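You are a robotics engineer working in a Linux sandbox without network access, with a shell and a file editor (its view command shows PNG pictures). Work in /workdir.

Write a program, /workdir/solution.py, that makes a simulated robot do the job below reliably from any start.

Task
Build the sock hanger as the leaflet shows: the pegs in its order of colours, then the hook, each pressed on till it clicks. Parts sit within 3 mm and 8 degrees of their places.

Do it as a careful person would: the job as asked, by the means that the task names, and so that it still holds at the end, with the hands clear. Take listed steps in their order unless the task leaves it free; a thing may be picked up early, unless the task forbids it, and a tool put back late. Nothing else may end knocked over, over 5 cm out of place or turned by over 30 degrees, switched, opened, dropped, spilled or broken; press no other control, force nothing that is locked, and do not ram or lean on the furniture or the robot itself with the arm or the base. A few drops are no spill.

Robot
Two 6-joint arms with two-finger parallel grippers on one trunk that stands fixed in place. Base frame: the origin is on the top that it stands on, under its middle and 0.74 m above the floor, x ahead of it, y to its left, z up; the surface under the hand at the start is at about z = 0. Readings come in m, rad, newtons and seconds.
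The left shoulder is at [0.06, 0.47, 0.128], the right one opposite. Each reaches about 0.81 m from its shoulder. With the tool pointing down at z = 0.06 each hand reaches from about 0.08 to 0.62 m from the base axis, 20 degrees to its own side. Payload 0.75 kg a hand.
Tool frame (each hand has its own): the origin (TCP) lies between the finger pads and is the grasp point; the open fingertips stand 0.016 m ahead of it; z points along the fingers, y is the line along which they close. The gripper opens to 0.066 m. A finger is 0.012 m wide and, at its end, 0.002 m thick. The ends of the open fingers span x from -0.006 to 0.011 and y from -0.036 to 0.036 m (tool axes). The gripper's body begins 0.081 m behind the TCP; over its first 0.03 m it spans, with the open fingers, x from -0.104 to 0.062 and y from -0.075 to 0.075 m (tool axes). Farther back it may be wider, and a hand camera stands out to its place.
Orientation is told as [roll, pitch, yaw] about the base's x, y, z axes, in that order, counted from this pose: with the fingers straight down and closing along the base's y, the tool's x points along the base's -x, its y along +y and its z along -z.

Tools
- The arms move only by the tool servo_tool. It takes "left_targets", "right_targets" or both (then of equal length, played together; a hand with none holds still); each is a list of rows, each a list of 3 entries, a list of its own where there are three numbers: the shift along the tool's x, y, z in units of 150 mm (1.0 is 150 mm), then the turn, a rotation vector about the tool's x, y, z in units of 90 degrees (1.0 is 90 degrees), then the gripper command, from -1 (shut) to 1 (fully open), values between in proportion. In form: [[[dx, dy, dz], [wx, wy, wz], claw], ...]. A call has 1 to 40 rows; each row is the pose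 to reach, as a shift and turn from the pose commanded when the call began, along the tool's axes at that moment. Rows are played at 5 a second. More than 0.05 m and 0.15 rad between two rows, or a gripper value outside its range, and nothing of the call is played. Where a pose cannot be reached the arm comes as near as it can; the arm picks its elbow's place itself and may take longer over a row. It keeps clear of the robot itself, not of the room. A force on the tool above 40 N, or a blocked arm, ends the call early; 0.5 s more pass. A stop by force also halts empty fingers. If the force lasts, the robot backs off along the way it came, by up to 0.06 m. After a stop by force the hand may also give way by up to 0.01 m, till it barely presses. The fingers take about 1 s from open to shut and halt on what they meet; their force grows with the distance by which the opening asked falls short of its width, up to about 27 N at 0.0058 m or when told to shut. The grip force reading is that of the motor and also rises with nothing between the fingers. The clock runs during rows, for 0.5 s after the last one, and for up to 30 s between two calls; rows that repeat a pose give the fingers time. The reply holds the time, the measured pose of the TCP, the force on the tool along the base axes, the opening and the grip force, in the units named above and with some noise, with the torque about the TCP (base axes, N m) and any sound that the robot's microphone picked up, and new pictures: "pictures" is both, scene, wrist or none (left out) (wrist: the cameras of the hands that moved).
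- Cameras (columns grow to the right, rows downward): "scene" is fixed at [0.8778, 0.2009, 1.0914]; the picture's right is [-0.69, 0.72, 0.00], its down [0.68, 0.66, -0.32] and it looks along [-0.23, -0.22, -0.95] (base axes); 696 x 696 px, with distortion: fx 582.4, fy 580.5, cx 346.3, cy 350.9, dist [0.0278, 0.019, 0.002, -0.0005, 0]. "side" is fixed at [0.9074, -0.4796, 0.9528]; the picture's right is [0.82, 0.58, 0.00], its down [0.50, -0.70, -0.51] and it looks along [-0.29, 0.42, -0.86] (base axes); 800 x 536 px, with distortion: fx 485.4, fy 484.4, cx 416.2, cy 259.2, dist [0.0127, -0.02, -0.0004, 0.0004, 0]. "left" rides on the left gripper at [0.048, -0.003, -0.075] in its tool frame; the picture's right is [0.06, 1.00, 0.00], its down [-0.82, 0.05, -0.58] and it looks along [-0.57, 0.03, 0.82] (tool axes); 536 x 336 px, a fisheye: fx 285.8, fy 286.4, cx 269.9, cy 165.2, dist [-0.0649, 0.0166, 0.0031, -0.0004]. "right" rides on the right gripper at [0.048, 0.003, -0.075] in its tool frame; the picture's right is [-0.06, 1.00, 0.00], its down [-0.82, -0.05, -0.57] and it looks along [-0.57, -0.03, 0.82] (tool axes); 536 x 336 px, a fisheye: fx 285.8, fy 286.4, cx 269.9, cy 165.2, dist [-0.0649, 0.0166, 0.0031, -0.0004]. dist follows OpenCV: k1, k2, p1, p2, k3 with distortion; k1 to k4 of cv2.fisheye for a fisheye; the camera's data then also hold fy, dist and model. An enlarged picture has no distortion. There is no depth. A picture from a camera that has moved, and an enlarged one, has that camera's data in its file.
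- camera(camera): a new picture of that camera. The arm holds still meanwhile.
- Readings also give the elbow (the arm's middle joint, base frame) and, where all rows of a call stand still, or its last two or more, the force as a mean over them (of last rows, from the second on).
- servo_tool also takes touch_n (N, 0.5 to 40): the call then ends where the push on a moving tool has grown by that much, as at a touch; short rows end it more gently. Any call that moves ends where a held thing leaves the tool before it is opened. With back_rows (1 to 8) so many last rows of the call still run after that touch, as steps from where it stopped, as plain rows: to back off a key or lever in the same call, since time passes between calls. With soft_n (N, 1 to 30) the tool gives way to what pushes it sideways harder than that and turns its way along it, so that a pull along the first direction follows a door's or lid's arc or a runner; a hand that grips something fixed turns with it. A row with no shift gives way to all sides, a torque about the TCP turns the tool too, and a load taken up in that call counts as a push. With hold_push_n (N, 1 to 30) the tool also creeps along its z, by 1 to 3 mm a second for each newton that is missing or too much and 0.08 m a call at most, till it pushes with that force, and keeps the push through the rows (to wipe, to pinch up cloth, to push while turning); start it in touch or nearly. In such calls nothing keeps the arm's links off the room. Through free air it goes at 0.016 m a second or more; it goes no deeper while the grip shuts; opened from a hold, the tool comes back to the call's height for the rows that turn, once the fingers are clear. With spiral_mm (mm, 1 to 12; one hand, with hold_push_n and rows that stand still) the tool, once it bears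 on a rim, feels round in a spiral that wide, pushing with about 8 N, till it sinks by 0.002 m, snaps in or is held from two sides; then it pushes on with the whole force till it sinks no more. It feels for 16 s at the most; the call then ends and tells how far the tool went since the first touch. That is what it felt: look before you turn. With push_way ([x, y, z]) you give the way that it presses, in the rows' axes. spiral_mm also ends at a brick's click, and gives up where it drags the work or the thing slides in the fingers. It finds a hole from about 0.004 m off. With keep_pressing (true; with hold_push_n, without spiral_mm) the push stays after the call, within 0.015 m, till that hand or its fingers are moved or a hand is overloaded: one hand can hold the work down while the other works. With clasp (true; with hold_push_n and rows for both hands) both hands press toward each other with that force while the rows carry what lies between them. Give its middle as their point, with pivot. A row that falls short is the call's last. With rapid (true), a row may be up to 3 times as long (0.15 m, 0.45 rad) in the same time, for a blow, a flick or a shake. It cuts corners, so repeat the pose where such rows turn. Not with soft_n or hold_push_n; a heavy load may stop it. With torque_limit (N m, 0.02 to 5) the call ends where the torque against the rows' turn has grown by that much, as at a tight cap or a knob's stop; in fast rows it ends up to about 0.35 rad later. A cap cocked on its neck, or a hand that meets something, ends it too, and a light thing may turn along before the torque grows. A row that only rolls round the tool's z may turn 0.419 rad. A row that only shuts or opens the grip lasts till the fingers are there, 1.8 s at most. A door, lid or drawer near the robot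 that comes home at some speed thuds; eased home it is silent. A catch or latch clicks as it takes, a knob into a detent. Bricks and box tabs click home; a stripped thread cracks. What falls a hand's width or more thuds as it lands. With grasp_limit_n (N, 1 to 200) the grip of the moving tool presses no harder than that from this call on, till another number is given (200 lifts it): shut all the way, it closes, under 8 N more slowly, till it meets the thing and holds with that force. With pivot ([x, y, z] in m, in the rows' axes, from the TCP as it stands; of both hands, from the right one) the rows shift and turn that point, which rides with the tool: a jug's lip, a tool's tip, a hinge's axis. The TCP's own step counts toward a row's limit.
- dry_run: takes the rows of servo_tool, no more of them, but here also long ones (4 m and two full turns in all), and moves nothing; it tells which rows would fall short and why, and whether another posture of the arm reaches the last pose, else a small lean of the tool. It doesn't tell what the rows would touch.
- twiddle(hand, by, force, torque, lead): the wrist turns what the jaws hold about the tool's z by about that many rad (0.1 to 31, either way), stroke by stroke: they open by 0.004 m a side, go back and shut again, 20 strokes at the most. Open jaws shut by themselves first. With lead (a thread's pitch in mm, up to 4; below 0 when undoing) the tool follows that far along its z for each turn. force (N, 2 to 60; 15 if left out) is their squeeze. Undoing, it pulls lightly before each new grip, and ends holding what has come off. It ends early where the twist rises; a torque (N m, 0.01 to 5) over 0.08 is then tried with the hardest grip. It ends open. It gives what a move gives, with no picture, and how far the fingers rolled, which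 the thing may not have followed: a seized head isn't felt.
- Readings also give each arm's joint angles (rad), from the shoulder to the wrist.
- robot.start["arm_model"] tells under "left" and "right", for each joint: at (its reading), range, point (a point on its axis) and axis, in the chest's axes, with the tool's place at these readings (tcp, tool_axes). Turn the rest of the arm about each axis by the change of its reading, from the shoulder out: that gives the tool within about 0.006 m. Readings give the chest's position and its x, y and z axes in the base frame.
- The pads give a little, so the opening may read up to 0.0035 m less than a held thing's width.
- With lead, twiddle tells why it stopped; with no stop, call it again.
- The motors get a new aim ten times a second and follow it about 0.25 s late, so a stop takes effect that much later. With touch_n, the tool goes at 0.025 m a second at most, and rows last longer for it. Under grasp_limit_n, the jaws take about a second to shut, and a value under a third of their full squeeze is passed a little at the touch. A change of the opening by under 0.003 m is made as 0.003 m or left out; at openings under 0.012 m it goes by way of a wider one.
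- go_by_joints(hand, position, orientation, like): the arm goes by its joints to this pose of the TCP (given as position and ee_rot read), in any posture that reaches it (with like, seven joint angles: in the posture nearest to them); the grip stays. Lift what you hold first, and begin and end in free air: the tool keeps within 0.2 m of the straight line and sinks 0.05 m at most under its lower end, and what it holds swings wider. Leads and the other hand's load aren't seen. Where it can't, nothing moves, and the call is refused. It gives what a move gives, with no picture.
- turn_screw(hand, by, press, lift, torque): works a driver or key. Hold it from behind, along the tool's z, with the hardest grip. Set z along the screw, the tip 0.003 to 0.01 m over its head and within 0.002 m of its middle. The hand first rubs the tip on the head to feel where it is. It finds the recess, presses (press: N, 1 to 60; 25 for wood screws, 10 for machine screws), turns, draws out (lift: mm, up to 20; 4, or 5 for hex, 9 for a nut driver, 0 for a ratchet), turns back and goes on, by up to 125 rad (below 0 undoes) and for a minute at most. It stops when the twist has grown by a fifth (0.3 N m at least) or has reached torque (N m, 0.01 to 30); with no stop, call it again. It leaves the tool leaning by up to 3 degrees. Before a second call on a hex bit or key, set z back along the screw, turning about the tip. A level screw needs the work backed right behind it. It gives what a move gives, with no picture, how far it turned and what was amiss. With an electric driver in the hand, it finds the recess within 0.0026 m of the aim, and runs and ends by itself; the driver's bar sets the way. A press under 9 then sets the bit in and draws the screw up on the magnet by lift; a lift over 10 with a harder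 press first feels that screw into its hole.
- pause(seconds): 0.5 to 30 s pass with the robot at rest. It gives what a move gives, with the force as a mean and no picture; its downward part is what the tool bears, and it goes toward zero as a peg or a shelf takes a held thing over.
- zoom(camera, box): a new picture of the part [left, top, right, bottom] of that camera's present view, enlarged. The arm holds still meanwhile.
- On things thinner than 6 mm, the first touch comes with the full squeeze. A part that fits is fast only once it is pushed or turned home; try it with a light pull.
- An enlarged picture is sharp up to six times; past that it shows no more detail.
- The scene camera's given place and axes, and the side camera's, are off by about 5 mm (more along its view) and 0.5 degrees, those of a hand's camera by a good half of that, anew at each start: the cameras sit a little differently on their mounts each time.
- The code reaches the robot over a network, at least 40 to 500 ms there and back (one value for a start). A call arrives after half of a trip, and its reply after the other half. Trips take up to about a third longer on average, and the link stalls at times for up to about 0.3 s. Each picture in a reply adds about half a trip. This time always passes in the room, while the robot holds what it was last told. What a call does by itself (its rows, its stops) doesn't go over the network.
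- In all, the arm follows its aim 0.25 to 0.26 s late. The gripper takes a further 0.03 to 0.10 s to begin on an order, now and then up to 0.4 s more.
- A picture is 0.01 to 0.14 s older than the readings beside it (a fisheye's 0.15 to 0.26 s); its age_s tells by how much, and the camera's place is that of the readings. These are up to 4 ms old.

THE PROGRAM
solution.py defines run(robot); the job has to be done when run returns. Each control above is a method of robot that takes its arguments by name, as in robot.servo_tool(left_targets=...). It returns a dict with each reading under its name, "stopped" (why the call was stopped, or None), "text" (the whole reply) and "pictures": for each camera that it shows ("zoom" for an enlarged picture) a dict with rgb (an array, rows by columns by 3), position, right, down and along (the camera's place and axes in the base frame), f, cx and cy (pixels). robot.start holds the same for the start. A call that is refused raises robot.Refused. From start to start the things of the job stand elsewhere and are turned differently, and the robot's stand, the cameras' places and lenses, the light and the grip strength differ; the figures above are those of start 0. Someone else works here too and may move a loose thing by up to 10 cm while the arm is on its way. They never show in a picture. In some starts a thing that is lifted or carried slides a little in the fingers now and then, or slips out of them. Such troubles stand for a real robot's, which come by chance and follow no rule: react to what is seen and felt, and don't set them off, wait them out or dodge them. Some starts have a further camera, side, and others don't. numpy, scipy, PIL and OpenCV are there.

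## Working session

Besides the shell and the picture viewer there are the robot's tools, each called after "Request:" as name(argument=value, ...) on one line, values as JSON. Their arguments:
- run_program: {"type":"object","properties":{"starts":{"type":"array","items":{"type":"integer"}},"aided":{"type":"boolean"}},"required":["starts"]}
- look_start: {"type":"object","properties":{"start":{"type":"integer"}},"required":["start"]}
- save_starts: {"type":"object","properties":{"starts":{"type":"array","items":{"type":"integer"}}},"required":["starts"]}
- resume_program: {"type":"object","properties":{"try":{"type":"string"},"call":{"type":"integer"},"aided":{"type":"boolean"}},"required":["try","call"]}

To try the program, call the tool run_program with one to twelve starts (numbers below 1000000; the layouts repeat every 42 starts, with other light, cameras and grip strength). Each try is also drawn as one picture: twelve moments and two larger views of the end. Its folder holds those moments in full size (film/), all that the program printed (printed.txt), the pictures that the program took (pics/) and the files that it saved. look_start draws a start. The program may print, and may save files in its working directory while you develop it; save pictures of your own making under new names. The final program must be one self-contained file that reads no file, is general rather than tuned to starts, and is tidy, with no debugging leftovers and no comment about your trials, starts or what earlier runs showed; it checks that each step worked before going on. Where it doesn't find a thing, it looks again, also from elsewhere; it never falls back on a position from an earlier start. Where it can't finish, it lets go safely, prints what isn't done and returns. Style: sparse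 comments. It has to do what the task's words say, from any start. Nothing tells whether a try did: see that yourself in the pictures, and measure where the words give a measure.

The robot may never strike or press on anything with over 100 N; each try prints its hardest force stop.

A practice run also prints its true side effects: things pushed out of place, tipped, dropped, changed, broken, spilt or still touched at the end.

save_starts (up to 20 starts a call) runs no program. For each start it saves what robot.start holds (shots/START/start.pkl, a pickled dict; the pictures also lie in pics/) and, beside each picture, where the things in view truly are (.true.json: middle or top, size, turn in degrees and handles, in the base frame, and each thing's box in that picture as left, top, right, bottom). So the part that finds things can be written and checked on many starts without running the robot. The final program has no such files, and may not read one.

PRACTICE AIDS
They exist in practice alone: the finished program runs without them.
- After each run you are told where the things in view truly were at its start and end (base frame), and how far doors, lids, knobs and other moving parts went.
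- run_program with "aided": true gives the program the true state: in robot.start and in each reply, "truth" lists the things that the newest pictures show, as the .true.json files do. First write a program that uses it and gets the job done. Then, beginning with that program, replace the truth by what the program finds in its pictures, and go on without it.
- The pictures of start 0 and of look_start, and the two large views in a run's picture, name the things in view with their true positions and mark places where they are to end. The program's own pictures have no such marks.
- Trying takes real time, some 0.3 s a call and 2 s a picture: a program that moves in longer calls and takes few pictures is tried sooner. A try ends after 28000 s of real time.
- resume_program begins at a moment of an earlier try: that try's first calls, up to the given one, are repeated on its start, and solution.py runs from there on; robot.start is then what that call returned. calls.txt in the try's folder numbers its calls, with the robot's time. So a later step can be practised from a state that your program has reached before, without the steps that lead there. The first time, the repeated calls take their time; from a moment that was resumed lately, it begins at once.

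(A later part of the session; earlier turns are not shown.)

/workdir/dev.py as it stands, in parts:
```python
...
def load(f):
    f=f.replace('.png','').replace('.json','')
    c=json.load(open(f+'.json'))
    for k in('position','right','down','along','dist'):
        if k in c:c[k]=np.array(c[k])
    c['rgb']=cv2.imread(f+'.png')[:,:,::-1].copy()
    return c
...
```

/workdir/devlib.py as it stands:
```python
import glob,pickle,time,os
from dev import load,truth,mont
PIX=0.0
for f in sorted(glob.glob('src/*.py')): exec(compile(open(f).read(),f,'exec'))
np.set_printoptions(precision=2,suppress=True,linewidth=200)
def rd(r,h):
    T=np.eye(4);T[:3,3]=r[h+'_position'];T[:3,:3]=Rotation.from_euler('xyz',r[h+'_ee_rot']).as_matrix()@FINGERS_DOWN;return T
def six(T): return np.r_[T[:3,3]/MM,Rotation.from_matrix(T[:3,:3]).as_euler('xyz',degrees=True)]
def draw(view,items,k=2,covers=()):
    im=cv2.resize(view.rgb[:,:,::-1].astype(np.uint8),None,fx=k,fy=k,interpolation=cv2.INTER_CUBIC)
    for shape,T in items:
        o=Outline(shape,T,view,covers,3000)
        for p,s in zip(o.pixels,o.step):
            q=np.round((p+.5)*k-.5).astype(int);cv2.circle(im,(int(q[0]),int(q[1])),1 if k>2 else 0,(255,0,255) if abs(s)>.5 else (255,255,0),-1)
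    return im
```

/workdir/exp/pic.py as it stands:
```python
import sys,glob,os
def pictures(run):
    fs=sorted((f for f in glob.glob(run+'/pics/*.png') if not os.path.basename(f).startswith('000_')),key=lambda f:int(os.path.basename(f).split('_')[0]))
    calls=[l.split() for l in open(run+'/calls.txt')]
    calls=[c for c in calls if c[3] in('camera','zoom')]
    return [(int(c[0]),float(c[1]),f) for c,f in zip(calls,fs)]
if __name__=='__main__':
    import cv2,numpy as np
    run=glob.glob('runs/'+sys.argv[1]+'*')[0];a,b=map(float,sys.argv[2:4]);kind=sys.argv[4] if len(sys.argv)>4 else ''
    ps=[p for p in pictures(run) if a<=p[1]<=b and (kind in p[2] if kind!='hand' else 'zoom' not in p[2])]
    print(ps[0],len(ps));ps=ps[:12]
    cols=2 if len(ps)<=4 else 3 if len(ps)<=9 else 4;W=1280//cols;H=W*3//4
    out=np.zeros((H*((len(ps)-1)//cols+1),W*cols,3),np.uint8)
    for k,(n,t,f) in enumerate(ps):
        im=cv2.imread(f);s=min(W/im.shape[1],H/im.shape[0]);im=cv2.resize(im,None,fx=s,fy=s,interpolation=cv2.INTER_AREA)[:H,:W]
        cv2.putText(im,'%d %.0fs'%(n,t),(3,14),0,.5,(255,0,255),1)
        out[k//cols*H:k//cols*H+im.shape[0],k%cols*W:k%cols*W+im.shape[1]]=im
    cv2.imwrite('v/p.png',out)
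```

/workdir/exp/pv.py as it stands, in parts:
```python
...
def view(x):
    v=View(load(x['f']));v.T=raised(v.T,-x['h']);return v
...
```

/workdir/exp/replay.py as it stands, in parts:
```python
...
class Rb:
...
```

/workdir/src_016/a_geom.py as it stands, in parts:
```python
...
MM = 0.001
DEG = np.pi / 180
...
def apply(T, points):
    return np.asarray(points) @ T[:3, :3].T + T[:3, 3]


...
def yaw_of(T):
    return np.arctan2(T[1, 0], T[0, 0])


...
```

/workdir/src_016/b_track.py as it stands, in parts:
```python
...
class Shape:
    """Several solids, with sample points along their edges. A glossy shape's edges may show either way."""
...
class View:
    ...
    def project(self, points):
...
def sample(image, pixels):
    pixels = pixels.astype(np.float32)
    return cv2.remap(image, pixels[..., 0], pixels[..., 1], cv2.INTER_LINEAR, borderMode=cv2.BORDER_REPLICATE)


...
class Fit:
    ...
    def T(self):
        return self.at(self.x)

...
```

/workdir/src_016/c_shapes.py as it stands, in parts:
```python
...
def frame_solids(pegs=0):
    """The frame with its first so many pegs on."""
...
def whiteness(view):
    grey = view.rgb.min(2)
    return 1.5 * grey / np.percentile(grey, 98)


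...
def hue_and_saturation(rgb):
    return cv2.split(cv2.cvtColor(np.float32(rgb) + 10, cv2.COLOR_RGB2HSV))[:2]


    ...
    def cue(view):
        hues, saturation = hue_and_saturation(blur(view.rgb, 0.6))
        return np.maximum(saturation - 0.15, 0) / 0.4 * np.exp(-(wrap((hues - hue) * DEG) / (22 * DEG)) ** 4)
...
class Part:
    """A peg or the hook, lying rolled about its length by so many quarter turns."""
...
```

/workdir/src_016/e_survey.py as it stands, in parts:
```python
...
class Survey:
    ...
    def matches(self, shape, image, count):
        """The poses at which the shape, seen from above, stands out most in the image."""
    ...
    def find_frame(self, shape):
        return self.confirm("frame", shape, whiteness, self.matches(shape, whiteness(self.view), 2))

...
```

```bash
cd /workdir && cat src/b_track.py src/c_shapes.py; cat exp/tail.py mk
```

```text
# ---------------------------------------------------------------- fitting shapes to pictures

class Solid:
    """A convex body between two outlines; level is how strongly it shows in its cue map."""

    def __init__(self, low, high, level=1.0, weight=1.0):
        low, high = np.array(low, float) * MM, np.array(high, float) * MM
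        self.corners = np.vstack([low, high])
        self.planes = np.unique(np.round(ConvexHull(self.corners).equations, 7), axis=0)
        self.edges = [*zip(low, np.roll(low, 1, 0)), *zip(high, np.roll(high, 1, 0)), *zip(low, high)]
        self.level, self.weight = level, weight

    def moved(self, T):
        return Solid(*np.split(apply(T, self.corners) / MM, 2), self.level, self.weight)


class Shape:
    """Several solids, with sample points along their edges. A glossy shape's edges may show either way."""

    def __init__(self, solids, spacing=1.0, glossy=False):
        self.solids, self.glossy = solids, glossy
        self.planes = np.zeros((len(solids), max(len(s.planes) for s in solids), 4), np.float32)
        self.planes[..., 3] = -1
        points, ways, weights = [], [], []
        for planes, solid in zip(self.planes, solids):
            planes[:len(solid.planes)] = solid.planes
            for a, b in solid.edges if solid.weight else []:
                count = int(norm(b - a) / (spacing * MM) * solid.weight)
                for share in (np.arange(count) + 1) / (count + 1):
                    points.append(a + share * (b - a))
                    ways.append((b - a) / norm(b - a))
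                    weights.append(solid.weight)
        self.points, self.ways, self.weights = np.array(points), np.array(ways), np.array(weights)
        self.levels = np.array([s.level for s in solids] + [0.0])
        self.corners = np.vstack([s.corners for s in solids])
        self.middle = (self.corners.min(0) + self.corners.max(0)) * (0.5, 0.5, 0)

    def cast(self, T, origin, rays):
        """For each ray the distance, the solid (-1: none) and the normal of the face that it hits."""
        planes = self.planes
        start = planes[..., :3] @ apply(inv(T), origin).astype(np.float32) + planes[..., 3]
        slope = planes[..., :3] @ (rays @ T[:3, :3]).T.astype(np.float32)
        slope[abs(slope) < 1e-9] = 1e-9
        cross = -start[..., None] / slope
        entries = np.where(slope < 0, cross, -np.inf)
        entry = entries.max(1)
        entry[(entry > np.where(slope > 0, cross, np.inf).min(1)) | (entry < 0)] = np.inf
        solid, each = entry.argmin(0), np.arange(len(rays))
        distance = entry[solid, each]
        normal = planes[solid, entries[solid, :, each].argmax(1), :3]
        missed = np.isinf(distance)
        return distance, np.where(missed, -1, solid), normal * ~missed[:, None]


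class View:
    """A picture with its camera."""

    def __init__(self, picture, T=None):
        self.rgb = picture["rgb"].astype(np.float32)
        self.size = np.array(self.rgb.shape[1::-1])
        self.focal = np.array([picture["f"], picture.get("fy", picture["f"])])
        self.centre = np.array([picture["cx"], picture["cy"]]) - 0.5
        self.fisheye = np.r_[picture["dist"][::-1], 1] if picture.get("model") == "fisheye" else None
        if T is None:
            axes = np.array([picture["right"], picture["down"], picture["along"]]).T
            T = pose(picture["position"], Rotation.from_matrix(axes).as_rotvec())
        self.T = T

    def project(self, points):
        x, y, z = np.moveaxis((points - self.T[:3, 3]) @ self.T[:3, :3], -1, 0)
        if self.fisheye is None:
            scale = 1 / np.maximum(z, 1e-4)
        else:
            r = np.hypot(x, y) + 1e-12
            angle = np.minimum(np.arctan2(r, z), 1.5)
            scale = angle * np.polyval(self.fisheye, angle ** 2) / r
        return np.stack([x * scale, y * scale], -1) * self.focal + self.centre

    def shows(self, pixels, margin=2):
        inside = ((pixels > margin) & (pixels < self.size - 1 - margin)).all(-1)
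        if self.fisheye is not None:
            inside &= norm((pixels - self.centre) / self.focal, axis=-1) < 0.95
        return inside


def sample(image, pixels):
    pixels = pixels.astype(np.float32)
    return cv2.remap(image, pixels[..., 0], pixels[..., 1], cv2.INTER_LINEAR, borderMode=cv2.BORDER_REPLICATE)


def blur(image, sigma):
    return cv2.GaussianBlur(image, (0, 0), sigma)


class Outline:
    """The edge points of a shape that a view shows; step is the rise of the cue across each."""

    def __init__(self, shape, T, view, covers=(), most=1200):
        origin = view.T[:3, 3]
        points = apply(T, shape.points)
        index = np.flatnonzero(view.shows(view.project(points)))
        self.stride = len(index) // (2 * most) + 1
        index = index[::self.stride]
        points = points[index]
        distance = norm(points - origin, axis=1)
        rays = (points - origin) / distance[:, None]
        across = np.cross(rays, shape.ways[index] @ T[:3, :3].T)
        keep = norm(across, axis=1) > 0.25
        across /= norm(across, axis=1, keepdims=True) + 1e-9
        (d0, s0, n0), (d1, s1, n1) = (shape.cast(T, origin, rays + across * (side / distance[:, None]))
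                                      for side in (-0.05 * MM, 0.05 * MM))
        d0, d1 = np.minimum(d0, 9), np.minimum(d1, 9)
        keep &= abs(np.minimum(d0, d1) - distance) < 0.6 * MM
        keep &= ((n0 * n1).sum(1) < 0.6) | (abs(d0 - d1) > 2 * MM)
        for (cover, place), side in itertools.product(covers, (-0.6 * MM, 0.6 * MM)):
            wide = rays + across * (side / distance[:, None])
            keep &= cover.cast(place, origin, wide)[0] > distance - 0.5 * MM
        self.view, self.index = view, index[keep]
        self.points, self.weights = shape.points[self.index], shape.weights[self.index]
        self.pixels = view.project(points[keep])
        normals = view.project((points + across * 0.1 * MM)[keep]) - self.pixels
        self.scale = norm(normals, axis=1) / (0.1 * MM)
        self.normals = normals / norm(normals, axis=1, keepdims=True)
        self.step = (shape.levels[s1] - shape.levels[s0])[keep]

    def offsets(self, T):
        return ((self.view.project(apply(T, self.points)) - self.pixels) * self.normals).sum(1)

    def find_edges(self, image, reach):
        """Notes the three clearest edges within reach (pixels) of each point, in a cue map or a picture."""
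        signed = image.ndim == 2
        pitch = max(0.5, reach / 12)
        steps = np.arange(-reach - 2 * pitch, reach + 2.01 * pitch, pitch)
        line = self.pixels[:, None] + steps[None, :, None] * self.normals[:, None]
        along = self.normals[:, None, ::-1] * (1, -1) * max(1.0, pitch)
        profile = sum(sample(image, line + k * along) for k in (-1, 0, 1)) / 3
        slope = profile[:, 2:] - profile[:, :-2]
        slope = slope * np.where(abs(self.step) > 0.5, self.step, 0)[:, None] if signed else norm(slope, axis=2)
        before, here, after = slope[:, :-2], slope[:, 1:-1], slope[:, 2:]
        peaks = np.where((here > before) & (here >= after), here, 0).clip(0)
        places = steps[2:-2] + pitch * (after - before) / np.maximum(4 * here - 2 * before - 2 * after, 1e-6)
        best = np.argsort(-peaks, 1)[:, :3]
        peaks = np.take_along_axis(peaks, best, 1)
        self.found = np.take_along_axis(places, best, 1).clip(-2 * reach, 2 * reach)
        clear = 0.06 if signed else 5.0
        self.clarity = peaks ** 2 / (peaks ** 2 + clear ** 2) * np.sqrt(peaks / (peaks[:, :1] + 1e-9))

    def match(self, T, width):
        """Each point's distance from its likeliest edge, and how well that fits."""
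        gaps = self.found - self.offsets(T)[:, None]
        fits = self.clarity / (1 + (gaps / width) ** 2) ** 2
        best = fits.argmax(1)[:, None]
        return np.take_along_axis(gaps, best, 1)[:, 0], np.take_along_axis(fits, best, 1)[:, 0]


class Fit:
    """The pose of a shape in one or more views, within a spread about a guess."""

    def __init__(self, shape, guess, views, cue, spread, covers=(), pivot=np.eye(4)):
        self.shape, self.views, self.covers = shape, views, covers
        self.cues = [cue(view) for view in views]
        self.base, self.back = guess @ pivot, inv(pivot)
        self.spread = np.array(spread) * np.repeat([MM, DEG], 3)
        self.x = np.zeros(6)
        self.quality = self.evidence = 0.0

    def at(self, x):
        return self.base @ pose(x[:3], x[3:]) @ self.back

    @property
    def T(self):
        return self.at(self.x)

    def outlines(self, most):
        pairs = [(Outline(self.shape, self.T, view, self.covers, most), cue)
                 for view, cue in zip(self.views, self.cues)]
        return [pair for pair in pairs if len(pair[0].points) > 12]

    def search(self, reach, turn, pitch):
        """Tries all shifts and turns in the shape's plane."""
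        shifts = np.arange(-reach, reach + pitch / 2, pitch)
        shifts = np.array([(x, y, 0) for x in shifts for y in shifts])
        best = (0, self.x)
        for outline, cue in self.outlines(300)[:1]:
            cue = blur(cue, max(0.6, 0.35 * pitch * np.median(outline.scale)))
            used = (abs(outline.step) > 0.5) | self.shape.glossy
            across = (outline.normals * np.copysign(0.7 * pitch * outline.scale, outline.step)[:, None])[used]
            for angle in np.linspace(-turn, turn, 2 * int(turn / (2.5 * DEG)) + 1) if used.any() else []:
                x = self.x + [0, 0, 0, 0, 0, angle]
                points = apply(self.at(x), outline.points[used])
                pixels = outline.view.project(points + (shifts @ self.base[:3, :3].T)[:, None])
                rise = sample(cue, pixels + across) - sample(cue, pixels - across)
                rise = abs(rise) if self.shape.glossy else rise
                score = (np.tanh(4 * rise) * outline.view.shows(pixels)).mean(1)
                if score.max() > best[0]:
                    best = (score.max(), x + np.r_[shifts[score.argmax()], 0, 0, 0])
        self.x = best[1]
        return self

    def refine(self, reaches=(4, 2, 1)):
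        """Closes in on the cue's edges within these reaches (mm), then on all edges of the picture."""
        for reach in [*reaches, 0, 0]:
            pairs = self.outlines(400 if reach else 1000)
            for outline, cue in pairs:
                outline.reach = max(2.0, (reach or 0.45) * MM * np.median(outline.scale))
                image = cue if reach and not self.shape.glossy else outline.view.rgb
                outline.find_edges(blur(image, max(0.7, outline.reach / 10)), outline.reach)
            self.last = [outline for outline, _ in pairs]
            for share in (0.9, 0.6, 0.45, 0.35):
                self.adjust(share)
        fits = [o.match(self.T, 0.6 * o.reach)[1][abs(o.step) > 0.5] for o in self.last]
        self.quality = sum(f.sum() for f in fits) / (sum(map(len, fits)) + 10)
        self.evidence = sum(o.stride * (f - 0.35).sum() for o, f in zip(self.last, fits))
        return self

    def persist(self, good, reaches=(3, 1.5, 1), axes=(4, 2, 0, 3), sizes=(1, 2, 3.5)):
        """Refines from ever more distant first guesses until the fit is good, and keeps the best."""
        steps = np.diag([3 * MM, 2 * MM, 4 * MM, 7 * DEG, 8 * DEG, 3 * DEG])[list(axes)]
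        best = (-1, 0, self.x)
        for self.x in [self.x, *(self.x + k * step for n in sizes for step in steps for k in (n, -n))]:
            self.refine(reaches)
            best = max(best, (self.quality, self.evidence, self.x), key=lambda result: result[0])
            if self.quality > good:
                break
        self.quality, self.evidence, self.x = best
        return self

    def adjust(self, share):
        normal, pull = np.diag(self.spread ** -2.0), -self.x / self.spread ** 2
        T = self.T
        nudged = [self.at(self.x + 1e-5 * way) for way in np.eye(6)]
        for outline in self.last:
            width = share * outline.reach
            gaps, fits = outline.match(T, width)
            jacobian = (np.array([outline.offsets(N) for N in nudged]) - outline.offsets(T)) / 1e-5
            weighted = jacobian * fits * outline.weights / (2 * width) ** 2
            normal, pull = normal + weighted @ jacobian.T, pull + weighted @ gaps
        self.x = self.x + np.linalg.solve(normal, pull)


# ---------------------------------------------------------------- the things (mm)
# A part's origin is under the middle of its socket, the frame's under its middle stud.
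# Their x points the way that the mounted pegs hang.

HUES = {"red": 0, "orange": 30, "yellow": 53, "green": 132, "teal": 180, "blue": 221, "purple": 267}
PLATE, STUD_TOP = 4.1, 16.5
STUD_HEIGHT = (STUD_TOP - PLATE) * MM
STUDS = [(0, 50 * k) for k in range(-3, 4)] + [(-62, 0)]
SEATS = [pose(np.array([x, y, PLATE]) * MM) for x, y in STUDS]
PAD = np.array([3.3, 0, 12]) * MM


def rectangle(x0, x1, y0, y1):
    return np.array([(x0, y0), (x1, y0), (x1, y1), (x0, y1)])


def layer(outline, z):
    return [(x, y, z) for x, y in outline]


def prism(outline, low, high, **kind):
    return Solid(layer(outline, low), layer(outline, high), **kind)


def socket_walls(length, width, hole_length, hole_width):
    a, b, c, d = length / 2, width / 2, hole_length / 2, hole_width / 2
    return [rectangle(-a, -c, -b, b), rectangle(c, a, -b, b), rectangle(-c, c, -b, -d), rectangle(-c, c, d, b)]


def peg_solids(x=0, y=0, z=0, level=1.0, weight=1.0):
    jaw = np.array([(10.4, 4.6), (10.4, 8.35), (34, 8.35), (52, 7.15), (64, 3.5), (64, 0), (34, 0)])
    head = [prism(wall + (x, y), z, z + 13, level=level, weight=weight)
            for wall in socket_walls(20.9, 16.9, 12.7, 8.7)]
    return head + [prism(jaw * (1, side) + (x, y), z + 0.2, z + 11.7, level=level, weight=0.6 * weight)
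                   for side in (-1, 1)]


def hook_solids():
    solids = [prism(wall, 0, 13) for wall in socket_walls(22.9, 22.9, 12.7, 12.7)]
    bend = [(-50.2 + 24 * np.cos(a), 24 * np.sin(a)) for a in np.linspace(50, 290, 11) * DEG]
    spine = np.array([(-11.4, 0), (-20.3, 0), *bend])
    ways = np.diff(spine, axis=0)
    ways /= norm(ways, axis=1, keepdims=True)
    mitres = np.vstack([ways[:1], ways]) + np.vstack([ways, ways[-1:]])
    mitres = 2 * mitres[:, ::-1] * (1, -1) / (mitres ** 2).sum(1, keepdims=True)
    rings = [[(*(point + 4.3 * np.cos(a) * mitre), 4.6 + 4.3 * np.sin(a)) for a in np.arange(22.5, 360, 45) * DEG]
             for point, mitre in zip(spine, mitres)]
    return solids + [Solid(a, b, weight=0.5) for a, b in zip(rings, rings[1:])]


def frame_solids(pegs=0):
    """The frame with its first so many pegs on."""
    strut = np.array([(-67.5, 17), (-57.7, 17), (-23, 132), (-23, 164)])
    bars = [(rectangle(-17, 12.6, -167.7, 167.7), PLATE), (rectangle(-23.75, -16.15, -167.7, 167.7), 10.5),
            (rectangle(-79.6, -20, -17.7, 17.7), PLATE), (strut, 8.8), (strut * (1, -1), 8.8)]
    solids = [prism(outline, 0.5, top, weight=0.4) for outline, top in bars]
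    for k, (x, y) in enumerate(STUDS):
        if k < pegs:
            solids += peg_solids(x, y, PLATE, level=0.2, weight=0.5)
            continue
        half = 3.9 if k < len(HUES) else 5.9
        foot, top = (rectangle(c - 5.9, 5.9 - c, c - half, half - c) + (x, y) for c in (0, 1.15))
        solids += [prism(foot, PLATE, 15, level=0.2), Solid(layer(foot, 15), layer(top, STUD_TOP), level=0.2)]
    return solids


def leaflet_face(across, up):
    """Points of the printed side; across runs from -1 to 1 as it is read, up from 0 to 1."""
    across, up = np.meshgrid(across, up)
    return np.stack([96.5 - 150 * up, 210 * across, 4 + 260 * up], -1) * MM


def leaflet_shape():
    face = leaflet_face([-1, 1], [0, 1]).reshape(4, 3)[[0, 1, 3, 2]] / MM
    return Shape([Solid(face, face - (1, 0, 0))], 4)


def fingers(opening, length=30):
    tip = np.array(layer(rectangle(-1.9, 8.5, 0.4, 1.4), 16))
    taper = (np.array(layer(rectangle(-10.4, 14.7, 2.3, 13.8), -14)) - tip) / 30
    solids = [Solid(*[(end + (0, opening / MM / 2, 0)) * (1, side, 1) for end in (tip, tip + length * taper)])
              for side in (-1, 1)]
    for solid in solids:
        del solid.edges[4:8]
    return Shape(solids, 0.5)


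def whiteness(view):
    grey = view.rgb.min(2)
    return 1.5 * grey / np.percentile(grey, 98)


def darkness(view):
    return -np.log(view.rgb.max(2) + 15)


def hue_and_saturation(rgb):
    return cv2.split(cv2.cvtColor(np.float32(rgb) + 10, cv2.COLOR_RGB2HSV))[:2]


def colour_cue(hue):
    def cue(view):
        hues, saturation = hue_and_saturation(blur(view.rgb, 0.6))
        return np.maximum(saturation - 0.15, 0) / 0.4 * np.exp(-(wrap((hues - hue) * DEG) / (22 * DEG)) ** 4)
    return cue


class Part:
    """A peg or the hook, lying rolled about its length by so many quarter turns."""

    def __init__(self, label, roll=0):
        self.label, self.is_hook, self.roll = label, label == "hook", roll
        self.name = label if self.is_hook else f"{label} peg"
        width, height = (22.8, 13) if self.is_hook else (13, 16.8) if roll % 2 else (16.8, 13)
        self.rolled = pose((0, 0, height / 2 * MM), (roll * 90 * DEG, 0, 0)) @ pose((0, 0, -6.5 * MM))
        solids = hook_solids() if self.is_hook else peg_solids()
        self.shape = Shape([solid.moved(self.rolled) for solid in solids], 0.5, glossy=self.is_hook)
        self.cue = darkness if self.is_hook else colour_cue(HUES[label])
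        self.width, self.tip_height = width * MM, (4.5 if self.is_hook else 5 if roll % 2 else 3.2) * MM

    def grip(self, lean, facing=0):
        """The tool's pose in the part's axes, with the fingers leaning away from the hand's camera."""
        height = self.tip_height + (4 * np.cos(lean) + 5.5 * abs(np.sin(lean))) * MM
        return flat_pose(0, 0, height, facing) @ pose(turn=(0, np.pi - lean, 0)) @ pose(-PAD)

# ---- dev logging
import pickle,time,traceback,sys
np.set_printoptions(linewidth=200,formatter={'float':lambda x:'%5.1f'%x})
_L=open('log.txt','w');_P=[];_S=[];_Q=[]
def _six(T): return np.r_[T[:3,3]/MM,turn_of(T)/DEG]
def _say(*a): print(*a,file=_L,flush=True)
def _wrap(cls,name,after=None,before=None):
    f=getattr(cls,name)
    def g(self,*a,**k):
        b=before(self,*a,**k) if before else None
        try:r=f(self,*a,**k)
        except Trouble as e:
            if not hasattr(e,'said'):e.said=1;_say('TROUBLE in',name,e,'q',_q())
            raise
        if after:after(self,r,b,*a,**k)
        return r
    setattr(cls,name,g)
def _q():
    s=' '.join(_Q);_Q.clear();return s
def _st(arm): return 't%.0f F%s w%.1f %s'%(arm.reply['time_s'],arm.reading('force'),arm.reading('gripper_width')*1000,arm.sounds)
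def _xy(T): return '(%.0f %.0f %.0f)'%(T[0,3]*1e3,T[1,3]*1e3,yaw_of(T)/DEG)
_wrap(Fit,'refine',lambda s,r,b,*a,**k:_Q.append('%.0f'%(100*s.quality)+('/%d'%s.evidence if a in(((1,),),((4,2,1),)) else '')))
def _pe(s,r,b,*a,**k):
    n=len(_Q)-b;del _Q[b:];_Q.append('%.0f'%(100*s.quality)+('x%d'%n)*(n>1))
_wrap(Fit,'persist',_pe,lambda s,*a,**k:len(_Q))
def _call(s,r,b,c,**k):
    for l in r.get('text','').split('\n'):
        if 'stops so far' not in l and any(w in l for w in('leant','hardest','short','heard','reach','touch','slid','slip','stop')):_say('  TEXT',c,l)
_wrap(Arm,'call',_call)
_wrap(Arm,'correct',before=lambda s,seen,act:setattr(s,'_c',_six(inv(s.T)@act@inv(seen)@s.T)))
_wrap(Arm,'play',lambda s,r,b,*a,**k:_P.append(dict(b,aim=s.aim,q=s.angles,slack=s.slack,F=s.reading('force'),M=s.reading('wrist_torque'),T=s.T,t=s.reply['time_s'])),
      lambda s,aims,*a,**k:dict(side=s.side,by=sys._getframe(2).f_code.co_name,aim0=s.aim,q0=s.angles,slack0=s.slack,F0=s.reading('force'),M0=s.reading('wrist_torque'),T0=s.T,n=len(aims),goal=sys._getframe(2).f_locals.get('goal'),step=sys._getframe(2).f_locals.get('step'),phase=getattr(s,'_ph',''),rel=getattr(s,'_rel',None)))
_wrap(Arm,'calibrate',lambda s,r,b:_say('calib',s.side,_q()))
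_wrap(Arm,'bear_down',lambda s,r,b,f:_say('   bear',f,'dz%.1f'%((s.T[2,3]-b)*1e3),_st(s)),lambda s,f:s.T[2,3])
_wrap(Survey,'find_frame',lambda s,r,b,*a:_say('survey',s.camera,'pic',s.robot.n,'leaflet',_xy(s.leaflet),'frame',_xy(r),_q()))
_wrap(Survey,'find_part',lambda s,r,b,p:_say('   part',p.name,_xy(r[1]),'ROLL%d'%r[0].roll*bool(r[0].roll),_q()))
_wrap(Survey,'confirm',lambda s,r,b,n,sh,c,g,*a:_say('   seat',n,_six(inv(g[0])@r)[[0,1,5]],_q()) if 'stud' in n else 0)
_wrap(Survey,'find_leaflet');_wrap(Survey,'check_seat');_wrap(Survey,'read_order',lambda s,r,b:_say(r))
def _pl(s,r,b,p,*a):
    _say('PLAN',p.name,r[0].side,'lean %.0f'%(np.arcsin(r[1][0,2])/DEG),'mount' if r[2] is None else 'relay '+_xy(r[2]),'m%.0f'%(1e3*s.margin(r[0],a[0]@r[1],(a[0] if p.roll else a[1] if r[2] is None else r[2])@r[1])))
_wrap(Planner,'errand',_pl)
_wrap(Planner,'handle',lambda s,r,b,p,f,t:_say('PLAN slide',_xy(f),_xy(t),'by',r[0],r[1].side))
_wrap(Planner,'way_out',lambda s,r,b,p,pl:_say('PLAN free',r[0].side,'lean %.0f'%(np.arcsin(r[1][0,2])/DEG),r[2]*1e3,'m99'))
def _save(n):
    def f(s,*a,**k):
        A=s.arm
        _S.append(dict(fn=n,a=a,k=k,pic=A.robot.n,t=A.reply['time_s'],side=A.side,arm=dict(reply={x:y for x,y in A.reply.items() if x.startswith(A.side)},error=A.error,mount=A.mount,opening=A.opening,has_seen_frame=A.has_seen_frame),
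                  part=s.part.label,roll=s.part.roll,pegs=len(_J[0].mounted),st=dict(frame=s.frame,place=s.place,held=s.held,grip=s.grip)))
    return f
def _sl(s,r,b,*a,**k):
    s.arm._rel=(apply(inv(s.place),apply(s.arm.T,PAD))-apply(s._g,PAD))*1e3;_say('   loose',s.arm._rel,'moved',_six(inv(s._t)@s.place),_q(),_st(s.arm))
_wrap(Errand,'sight_loose',_sl,_save('sight_loose'))
def _sf(s,r,b,*a,**k):
    s.arm._rel=_six(inv(s._t)@s.part_pose);_say('   frame',s.arm._rel,'corr',s.arm._c[:3],'held',_six(s._g@s.held)[[0,2,4]],_q(),_st(s.arm))
_wrap(Errand,'sight_frame',_sf,_save('sight_frame'))
def _ph(n):
    def f(s,place=None,*a,**k):
        s.arm._ph=n;_say(' ',n,_q())
        if np.shape(place)==(4,4):s._t=place
        if n=='take':s._g=a[0]
    return f
for _n in('take','lay','lower','slide','thread','press'):_wrap(Errand,_n,(lambda s,r,b,*a:_say('   end',_six(inv(s._t)@s.part_pose),_st(s.arm))) if _n in('lower','slide','press') else None,_ph(_n))
_J=[];_wrap(Job,'build',before=lambda s:_J.append(s))
_wrap(Errand,'pick_up');_wrap(Errand,'hold_out');_wrap(Errand,'take_over');_wrap(Job,'advance')
class _R:
    def __init__(s,r):s.r=r;s.n=0
    def __getattr__(s,k):
        if k in('zoom','camera'):s.n+=1
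        return getattr(s.r,k)
_run=run
def run(robot):
    t=time.time()
    try:_run(_R(robot))
    finally:
        pickle.dump(_P,open('plays.pkl','wb'));pickle.dump((_S,{k:v for k,v in robot.start.items()}),open('sights.pkl','wb'));print('real %.0f s'%(time.time()-t))
cd /workdir; cat src/*.py exp/tail.py > solution.py; python3 -m py_compile solution.py; python3 -m pyflakes solution.py 2>/dev/null | head
```

```bash
cd /workdir && cat exp/ed.py exp/tr.py exp/replay.py; grep -n "TROUBLE\|PLAN" runs/016_start48/log.txt | tail -22 | cut -c1-220
```

```text
def sub(f,a,b):
    import glob
    f=glob.glob('/workdir/src/'+f+'*')[0] if '/' not in f else f
    s=open(f).read();assert s.count(a)==1,(f,a,s.count(a));open(f,'w').write(s.replace(a,b))
def cut(f,a,b,new):
    import glob
    f=glob.glob('/workdir/src/'+f+'*')[0] if '/' not in f else f
    s=open(f).read();i=s.index(a);j=s.index(b,i) if b else len(s);open(f,'w').write(s[:i]+new+s[j:])
import sys,pickle,numpy as np,glob
np.set_printoptions(linewidth=220,formatter={'float':lambda x:'%6.1f'%x})
P=pickle.load(open(glob.glob('runs/'+sys.argv[1]+'*')[0]+'/plays.pkl','rb'))
a,b=float(sys.argv[2]),float(sys.argv[3])
for p in P:
    if a<=p['t']<=b:print('%4.0f %s %-7s n%2d'%(p['t'],p['side'][0],p['by'][:7],p['n']),p['T'][:3,3]*1e3,'F',p['F'],'q',np.round(p['q'],2).tolist(),'aim-q',((p['aim']-p['q'])*1e3).astype(int))
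from devlib import *
from pic import pictures
class Rb:
    class Refused(Exception):pass
    def __init__(s,run):
        s.run=glob.glob('runs/'+run)[0];s.S,s.start=pickle.load(open(s.run+'/sights.pkl','rb'));s.P=pictures(s.run);s.n=0
    def pic(s):s.n+=1;return load(s.P[s.n-1][2])
    def camera(s,camera):return {'pictures':{camera:s.pic()}}
    def zoom(s,camera,box):return {'pictures':{'zoom':s.pic()}}
    def errand(s,r):
        A=Arm(s,r['side']);A.__dict__.update(r['arm']);s.n=r['pic']
        E=Errand.__new__(Errand);E.arm=A;E.part=Part(r['part'],r.get('roll',0));E.frame_shape=Shape(frame_solids(r['pegs']));E.__dict__.update(r['st']);return E
    def at(s,t):return min(s.S,key=lambda r:abs(r['t']-t))
334:PLAN blue peg left lean 35 mount m25
356:PLAN purple peg left lean 10 mount m25
364:TROUBLE in thread practice drop of purple q 
367:PLAN purple peg left lean 0 mount m25
376:TROUBLE in sight_loose the purple peg is not where it was seen q 28x25
377:TROUBLE in call the left arm refused: row 1 steps farther than a row can; nothing moved q 
378:TROUBLE in call the left arm refused: row 1 steps farther than a row can; nothing moved q 
379:TROUBLE in call the left arm refused: row 1 steps farther than a row can; nothing moved q 
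380:TROUBLE in call the left arm refused: row 1 steps farther than a row can; nothing moved q 
381:TROUBLE in call the left arm refused: row 1 steps farther than a row can; nothing moved q 
382:TROUBLE in call the left arm refused: row 1 steps farther than a row can; nothing moved q 
383:TROUBLE in call the left arm refused: row 1 steps farther than a row can; nothing moved q 
384:TROUBLE in call the left arm refused: row 1 steps farther than a row can; nothing moved q 
385:TROUBLE in call the left arm refused: row 1 steps farther than a row can; nothing moved q 
386:TROUBLE in call the left arm refused: row 1 steps farther than a row can; nothing moved q 
387:TROUBLE in call the left arm refused: row 1 steps farther than a row can; nothing moved q 
388:TROUBLE in call the left arm refused: row 1 steps farther than a row can; nothing moved q 
389:TROUBLE in call the left arm refused: row 1 steps farther than a row can; nothing moved q 
390:TROUBLE in call the left arm refused: row 1 steps farther than a row can; nothing moved q 
391:TROUBLE in call the left arm refused: row 1 steps farther than a row can; nothing moved q 
392:TROUBLE in call the left arm refused: row 1 steps farther than a row can; nothing moved q 
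393:TROUBLE in call the left arm refused: row 1 steps farther than a row can; nothing moved q 
```

```bash
cd /workdir && tail -12 runs/016_start60/log.txt | cut -c1-250; ls runs/016_start60/pics | tail -20; cat exp/drop.py
```

```text
survey scene pic 497 leaflet (236 50 -0) frame (497 20 -0) 94 92 79
TROUBLE in find_part the scene camera does not show the purple peg q 
TROUBLE in confirm the side camera does not show the frame q 89 83 16x7 11x7
survey scene pic 504 leaflet (236 50 -0) frame (497 20 -0) 94 92 79
TROUBLE in find_part the scene camera does not show the purple peg q 
TROUBLE in confirm the side camera does not show the frame q 89 84 15x7 9x7
survey scene pic 511 leaflet (236 50 -0) frame (497 20 -0) 94 92 79
TROUBLE in find_part the scene camera does not show the purple peg q 
TROUBLE in confirm the side camera does not show the frame q 89 83 15x7 12x7
survey scene pic 518 leaflet (236 50 -0) frame (497 20 -0) 94 93 79
TROUBLE in find_part the scene camera does not show the purple peg q 
TROUBLE in confirm the side camera does not show the frame q 89 83 15x7 8x7
985_zoom.json
985_zoom.png
986_zoom.json
986_zoom.png
987_zoom.json
987_zoom.png
988_zoom.json
988_zoom.png
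994_zoom.json
994_zoom.png
995_zoom.json
995_zoom.png
996_zoom.json
996_zoom.png
997_zoom.json
997_zoom.png
998_zoom.json
998_zoom.png
999_zoom.json
999_zoom.png

# ---- practice only: let go of parts on the way, to exercise the recovery
_bring=Errand.bring;_D={}
def _dropping(s,place):
    rng=_D.setdefault('rng',np.random.default_rng(int(abs(s.frame[0,3])*1e7)))
    n=_D.get(s.part.label,0)
    if n<1 and not s.part.roll and place is not s.place and (s.arm._ph=='thread' or rng.random()<.5):
        _D[s.part.label]=n+1;A=s.arm;P=A.path(A.T,s.tool_over(place,HOVER),.01)
        for _ in range(50):
            u=rng.uniform(.3,1);tilt=np.array([rng.choice([0,0,40,-40]),rng.uniform(-5,25),0])
            G=P[int(u*len(P))]@s.held@pose(turn=tilt*DEG)@inv(s.held)
            if A.chain.margin(G,s.obstacle)>.012:
                _say('  DROP',s.part.label,'%.2f'%u,tilt);A.travel(G,s.obstacle);A.set_fingers(.035)
                raise Trouble('practice drop of '+s.part.label)
    _bring(s,place)
Errand.bring=_dropping
```

```bash
cd /workdir && sed -n 356,378p runs/016_start48/log.txt | cut -c1-200; ./py exp/tr.py 016_start48 0 99999 | tail -12; cat exp/pic.py
```

```text
PLAN purple peg left lean 10 mount m25
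  take 
   loose [-13.6  -0.0  58.7] moved [  1.8   0.2   3.0  -0.7  -0.4   0.1] 75 t1139 F[ -4.8   2.7   0.3] w65.6 
   loose [ -1.8  -0.3  20.8] moved [  1.8   1.1   3.2  -0.6  -0.3   0.1] 75 t1142 F[ -3.7   0.7  -0.3] w31.7 
   loose [ -0.2   0.0   5.0] moved [  1.7   1.3   3.0  -0.6  -0.4   0.3] 65 t1144 F[  0.9  -0.1   2.2] w31.7 
   loose [ -0.6   0.2  -0.5] moved [  1.9   1.2   2.9  -0.6  -0.4   0.2] 74 t1146 F[  1.2  -0.1   1.1] w31.7 
  thread 75 75
  DROP purple 0.98 [  0.0   3.6   0.0]
TROUBLE in thread practice drop of purple q 
survey scene pic 495 leaflet (225 7 -11) frame (509 24 -12) 93 93 80
   part purple peg (540 175 -15)  50x7 28x7 38x7 29x7 48x7 32x7
PLAN purple peg left lean 0 mount m25
  take 
   loose [ -5.8   7.2  56.8] moved [  0.0   0.0   0.0   0.0  -0.0   0.0] 62x8 t1172 F[ -6.3   5.2  -2.2] w65.6 
   loose [ -0.1   0.1  21.3] moved [  0.0   0.0   0.0   0.0  -0.0   0.0] 81 t1176 F[  1.9  -0.6   1.3] w31.7 
   loose [ -4.8   2.9  10.8] moved [  0.0   0.0   0.0   0.0  -0.0   0.0] 82 t1178 F[ -3.6   2.7   2.7] w31.7 
   loose [  2.8   0.2  -1.0] moved [  0.0   0.0   0.0   0.0  -0.0   0.0] 63x3 t1180 F[ -0.4   0.5  -1.0] w31.7 
   loose [ -2.9   0.9  13.8] moved [  0.0   0.0   0.0   0.0  -0.0   0.0] 73 t1181 F[ -5.7   4.1   2.7] w31.7 
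   loose [  1.4  -0.2   6.7] moved [  0.0   0.0   0.0   0.0  -0.0   0.0] 81 t1183 F[  0.0  -0.5   1.1] w31.7 
   loose [  1.0  -0.1   7.7] moved [  0.0   0.0   0.0   0.0  -0.0   0.0] 78 t1185 F[ -0.4   0.4   2.2] w31.7 
TROUBLE in sight_loose the purple peg is not where it was seen q 28x25
TROUBLE in call the left arm refused: row 1 steps farther than a row can; nothing moved q 
TROUBLE in call the left arm refused: row 1 steps farther than a row can; nothing moved q 
1185 l nudge   n 2 [ 544.1  171.0   35.4] F [  -0.4    0.4    2.2] q [0.52, 1.17, 0.23, 0.11, 1.82, 0.32] aim-q [  1  23 -67   0  30   5]
1187 l nudge   n 2 [ 543.1  171.9   20.3] F [   0.5    0.2   -2.5] q [0.52, 1.21, 0.19, 0.11, 1.83, 0.33] aim-q [  0 -19 -37   2  19  -6]
1190 l set_fin n 1 [ 550.5  162.9   27.3] F [   1.2   -0.6   -2.0] q [0.52, 1.21, 0.2, 0.11, 1.83, 0.33] aim-q [  0 -18 -45   2  20  -4]
1191 l travel  n 2 [ 543.2  167.3   69.1] F [  -4.1    1.7   -0.1] q [0.52, 1.09, 0.31, 0.11, 1.84, 0.32] aim-q [  -3  104 -244    4  119   20]
1193 l travel  n 4 [ 525.0  178.5   91.2] F [  -1.8    0.8   -1.4] q [0.52, 1.03, 0.35, 0.11, 1.93, 0.33] aim-q [   0  105 -284   10  142   21]
1196 r travel  n 5 [ 249.6 -697.3  195.5] F [   0.6    1.1   -2.8] q [-0.87, -0.2, 1.89, -0.01, 1.48, -0.89] aim-q [ -5 -13 -22   2   2  -4]
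1199 r travel  n 5 [ 366.5 -599.4  160.7] F [  -3.2    0.6   -0.6] q [-0.4, -0.07, 1.87, -0.0, 1.36, -0.42] aim-q [  3  -3 -18  -1  -5   5]
1202 r travel  n 5 [ 249.4 -697.8  195.5] F [  -0.3    0.5   -1.4] q [-0.87, -0.2, 1.89, -0.0, 1.48, -0.89] aim-q [ -1 -17 -20   0  -1  -2]
1205 r travel  n 5 [ 366.1 -599.6  160.8] F [  -3.1    0.6   -0.5] q [-0.4, -0.07, 1.87, -0.0, 1.36, -0.42] aim-q [  5  -3 -19  -2  -4   5]
1208 r travel  n 5 [ 250.8 -697.8  195.2] F [   0.6    0.3   -2.6] q [-0.87, -0.19, 1.89, -0.01, 1.48, -0.89] aim-q [ -7 -20 -17   2   0  -6]
1212 r travel  n 5 [ 367.0 -600.1  161.5] F [  -2.3    0.9   -1.2] q [-0.4, -0.06, 1.86, -0.0, 1.36, -0.42] aim-q [  5  -4 -14  -2  -7  10]
1215 r travel  n 5 [ 250.2 -697.9  195.3] F [   0.7   -0.3   -1.8] q [-0.87, -0.2, 1.89, -0.0, 1.48, -0.89] aim-q [ -3 -17 -20   0   2  -4]
import sys,glob,os
def pictures(run):
    fs=sorted((f for f in glob.glob(run+'/pics/*.png') if not os.path.basename(f).startswith('000_')),key=lambda f:int(os.path.basename(f).split('_')[0]))
    calls=[l.split() for l in open(run+'/calls.txt')]
    calls=[c for c in calls if c[3] in('camera','zoom')]
    return [(int(c[0]),float(c[1]),f) for c,f in zip(calls,fs)]
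if __name__=='__main__':
    import cv2,numpy as np
    run=glob.glob('runs/'+sys.argv[1]+'*')[0];a,b=map(float,sys.argv[2:4]);kind=sys.argv[4] if len(sys.argv)>4 else ''
    ps=[p for p in pictures(run) if a<=p[1]<=b and (kind in p[2] if kind!='hand' else 'zoom' not in p[2])]
    print(ps[0],len(ps));ps=ps[:12]
    cols=2 if len(ps)<=4 else 3 if len(ps)<=9 else 4;W=1280//cols;H=W*3//4
    out=np.zeros((H*((len(ps)-1)//cols+1),W*cols,3),np.uint8)
    for k,(n,t,f) in enumerate(ps):
        im=cv2.imread(f);s=min(W/im.shape[1],H/im.shape[0]);im=cv2.resize(im,None,fx=s,fy=s,interpolation=cv2.INTER_AREA)[:H,:W]
        cv2.putText(im,'%d %.0fs'%(n,t),(3,14),0,.5,(255,0,255),1)
        out[k//cols*H:k//cols*H+im.shape[0],k%cols*W:k%cols*W+im.shape[1]]=im
    cv2.imwrite('v/p.png',out)
```

```bash
cd /workdir && cat > exp/t1.py <<'E'
from replay import *
from PIL import Image
R=Rb('016_start60');R.n=497-3
S=Survey(R,'scene')
sh=Shape(frame_solids(6));F=S.find_frame(sh)
part=Part('purple')
g=S.matches(part.shape,part.cue(S.view),5)
jaws = np.array([(x, y, 11) for x in range(22, 33) for y in (-5, 5)]) * MM
colours = sample(S.view.rgb, S.view.project(np.array([apply(T, jaws) for T in g])))
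print([ (T[:2,3].round(3),round(yaw_of(T)/DEG)) for T in g]);print(hue_and_saturation([np.median(colours, 1)]))
a=sample(S.view.rgb,S.pixels);b=a*(0.4+0.6*S.table[...,None])
R.n=497
S2=Survey(R,'side');a2=sample(S2.view.rgb,S2.pixels);b2=a2*(0.4+0.6*S2.table[...,None])
print([ (T[:2,3].round(3),round(yaw_of(T)/DEG)) for T in S2.matches(sh,whiteness(S2.view),4)])
Image.fromarray(np.uint8(np.hstack([b,a*(0.4+0.6*S.bare[...,None]),b2,a2*(0.4+0.6*S2.bare[...,None])]))).save('v/p.png')
E
./py exp/t1.py
```

```text
[(array([0.52, 0.31]), -34), (array([0.6 , 0.29]), -180), (array([0.58, 0.24]), 113), (array([0.47, 0.3 ]), 0), (array([0.56, 0.33]), -90)]
(array([[286.94,  15.96,  28.31,   7.58,  24.8 ]], dtype=float32), array([[0.33, 0.09, 0.09, 0.08, 0.09]], dtype=float32))
[(array([0.47, 0.04]), -2), (array([0.18, 0.24]), 88), (array([ 0.13, -0.32]), -122), (array([0.56, 0.24]), -32)]
```

View /workdir/v/p.png

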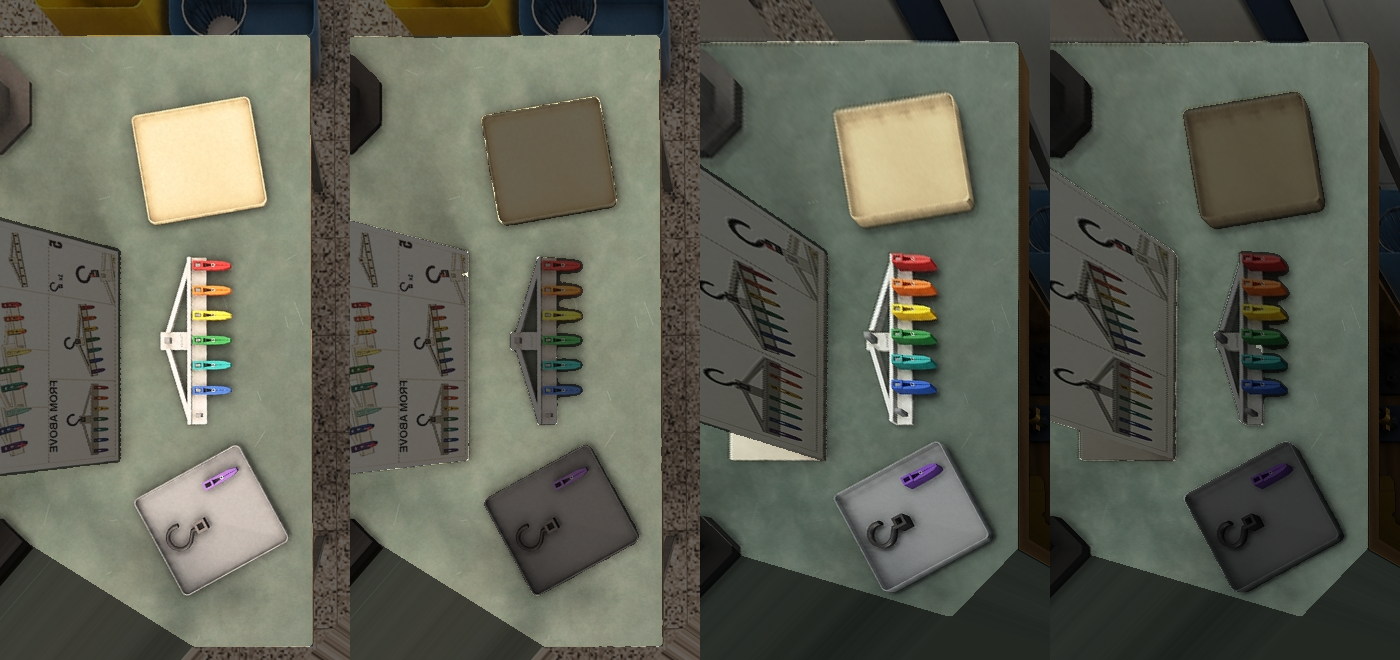

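```bash
cd /workdir; ls shots | wc -l; ls shots/3 shots/3/pics; python3 -c "
import json;d=json.load(open('shots/3/pics/000_scene.true.json'));print(str(d)[:900])"; cat devlib.py
```

```text
46
shots/3:
pics
start.pkl

shots/3/pics:
000_left.json
000_left.png
000_left.true.json
000_right.json
000_right.png
000_right.true.json
000_scene.json
000_scene.png
000_scene.true.json
000_side.json
000_side.png
000_side.true.json
{'time_s': 0.0, 'things': [{'name': 'sock hanger frame', 'centre': [0.478, 0.051, 0.009], 'size': [0.336, 0.093, 0.017], 'yaw': 77.0, 'tilt': 0, 'foot_top_z': [0.0, 0.017], 'box': [260, 228, 431, 317]}, {'name': 'red sock peg', 'centre': [0.454, -0.249, 0.011], 'size': [0.017, 0.074, 0.013], 'yaw': 83.0, 'tilt': 0, 'foot_top_z': [0.004, 0.017], 'box': [187, 323, 213, 361]}, {'name': 'orange sock peg', 'centre': [0.567, 0.364, 0.011], 'size': [0.017, 0.074, 0.013], 'yaw': 81.0, 'tilt': 0, 'foot_top_z': [0.004, 0.017], 'box': [488, 178, 514, 218]}, {'name': 'yellow sock peg', 'centre': [0.563, -0.262, 0.011], 'size': [0.017, 0.074, 0.013], 'yaw': 83.0, 'tilt': 0, 'foot_top_z': [0.004, 0.017], 'box': [215, 374, 242, 412]}, {'name': 'green sock peg', 'centre': [0.551, -0.371, 0.011], 'size': [0.017, 0.074, 0.013], 'yaw': 83.0, 'tilt': 0, 'foot_top_z': [0.004, 0.017], 'box': [162, 403, 189, 4
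import glob,pickle,time,os
from dev import load,truth,mont
PIX=0.0
for f in sorted(glob.glob('src/*.py')): exec(compile(open(f).read(),f,'exec'))
np.set_printoptions(precision=2,suppress=True,linewidth=200)
def rd(r,h):
    T=np.eye(4);T[:3,3]=r[h+'_position'];T[:3,:3]=Rotation.from_euler('xyz',r[h+'_ee_rot']).as_matrix()@FINGERS_DOWN;return T
def six(T): return np.r_[T[:3,3]/MM,Rotation.from_matrix(T[:3,:3]).as_euler('xyz',degrees=True)]
def draw(view,items,k=2,covers=()):
    im=cv2.resize(view.rgb[:,:,::-1].astype(np.uint8),None,fx=k,fy=k,interpolation=cv2.INTER_CUBIC)
    for shape,T in items:
        o=Outline(shape,T,view,covers,3000)
        for p,s in zip(o.pixels,o.step):
            q=np.round((p+.5)*k-.5).astype(int);cv2.circle(im,(int(q[0]),int(q[1])),1 if k>2 else 0,(255,0,255) if abs(s)>.5 else (255,255,0),-1)
    return im
```

Request:
save_starts(starts=[5000,5001,5002,5003,5004,5005,5006,5007,5008,5009,5010,5011,5012,5013,5014,5015,5016,5017,5018,5019])

```text
shots/5000: start.pkl, pics/000_scene.true.json, pics/000_right.true.json, pics/000_left.true.json, pics/000_side.true.json
shots/5001: start.pkl, pics/000_scene.true.json, pics/000_right.true.json, pics/000_left.true.json, pics/000_side.true.json
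shots/5002: start.pkl, pics/000_scene.true.json, pics/000_right.true.json, pics/000_left.true.json, pics/000_side.true.json
shots/5003: start.pkl, pics/000_scene.true.json, pics/000_right.true.json, pics/000_left.true.json, pics/000_side.true.json
shots/5004: start.pkl, pics/000_scene.true.json, pics/000_right.true.json, pics/000_left.true.json, pics/000_side.true.json
shots/5005: start.pkl, pics/000_scene.true.json, pics/000_right.true.json, pics/000_left.true.json, pics/000_side.true.json
shots/5006: start.pkl, pics/000_scene.true.json, pics/000_right.true.json, pics/000_left.true.json, pics/000_side.true.json
shots/5007: start.pkl, pics/000_scene.true.json, pics/000_right.true.json, pics/000_left.true.json, pics/000_side.true.json
shots/5008: start.pkl, pics/000_scene.true.json, pics/000_right.true.json, pics/000_left.true.json, pics/000_side.true.json
shots/5009: start.pkl, pics/000_scene.true.json, pics/000_right.true.json, pics/000_left.true.json, pics/000_side.true.json
shots/5010: start.pkl, pics/000_scene.true.json, pics/000_right.true.json, pics/000_left.true.json, pics/000_side.true.json
shots/5011: start.pkl, pics/000_scene.true.json, pics/000_right.true.json, pics/000_left.true.json, pics/000_side.true.json
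shots/5012: start.pkl, pics/000_scene.true.json, pics/000_right.true.json, pics/000_left.true.json, pics/000_side.true.json
shots/5013: start.pkl, pics/000_scene.true.json, pics/000_right.true.json, pics/000_left.true.json, pics/000_side.true.json
shots/5014: start.pkl, pics/000_scene.true.json, pics/000_right.true.json, pics/000_left.true.json, pics/000_side.true.json
shots/5015: start.pkl, pics/000_scene.true.json, pics/000_right.true.json, pics/000_left.true.json, pics/000_side.true.json
shots/5016: start.pkl, pics/000_scene.true.json, pics/000_right.true.json, pics/000_left.true.json, pics/000_side.true.json
shots/5017: start.pkl, pics/000_scene.true.json, pics/000_right.true.json, pics/000_left.true.json, pics/000_side.true.json
shots/5018: start.pkl, pics/000_scene.true.json, pics/000_right.true.json, pics/000_left.true.json, pics/000_side.true.json
shots/5019: start.pkl, pics/000_scene.true.json, pics/000_right.true.json, pics/000_left.true.json, pics/000_side.true.json
```

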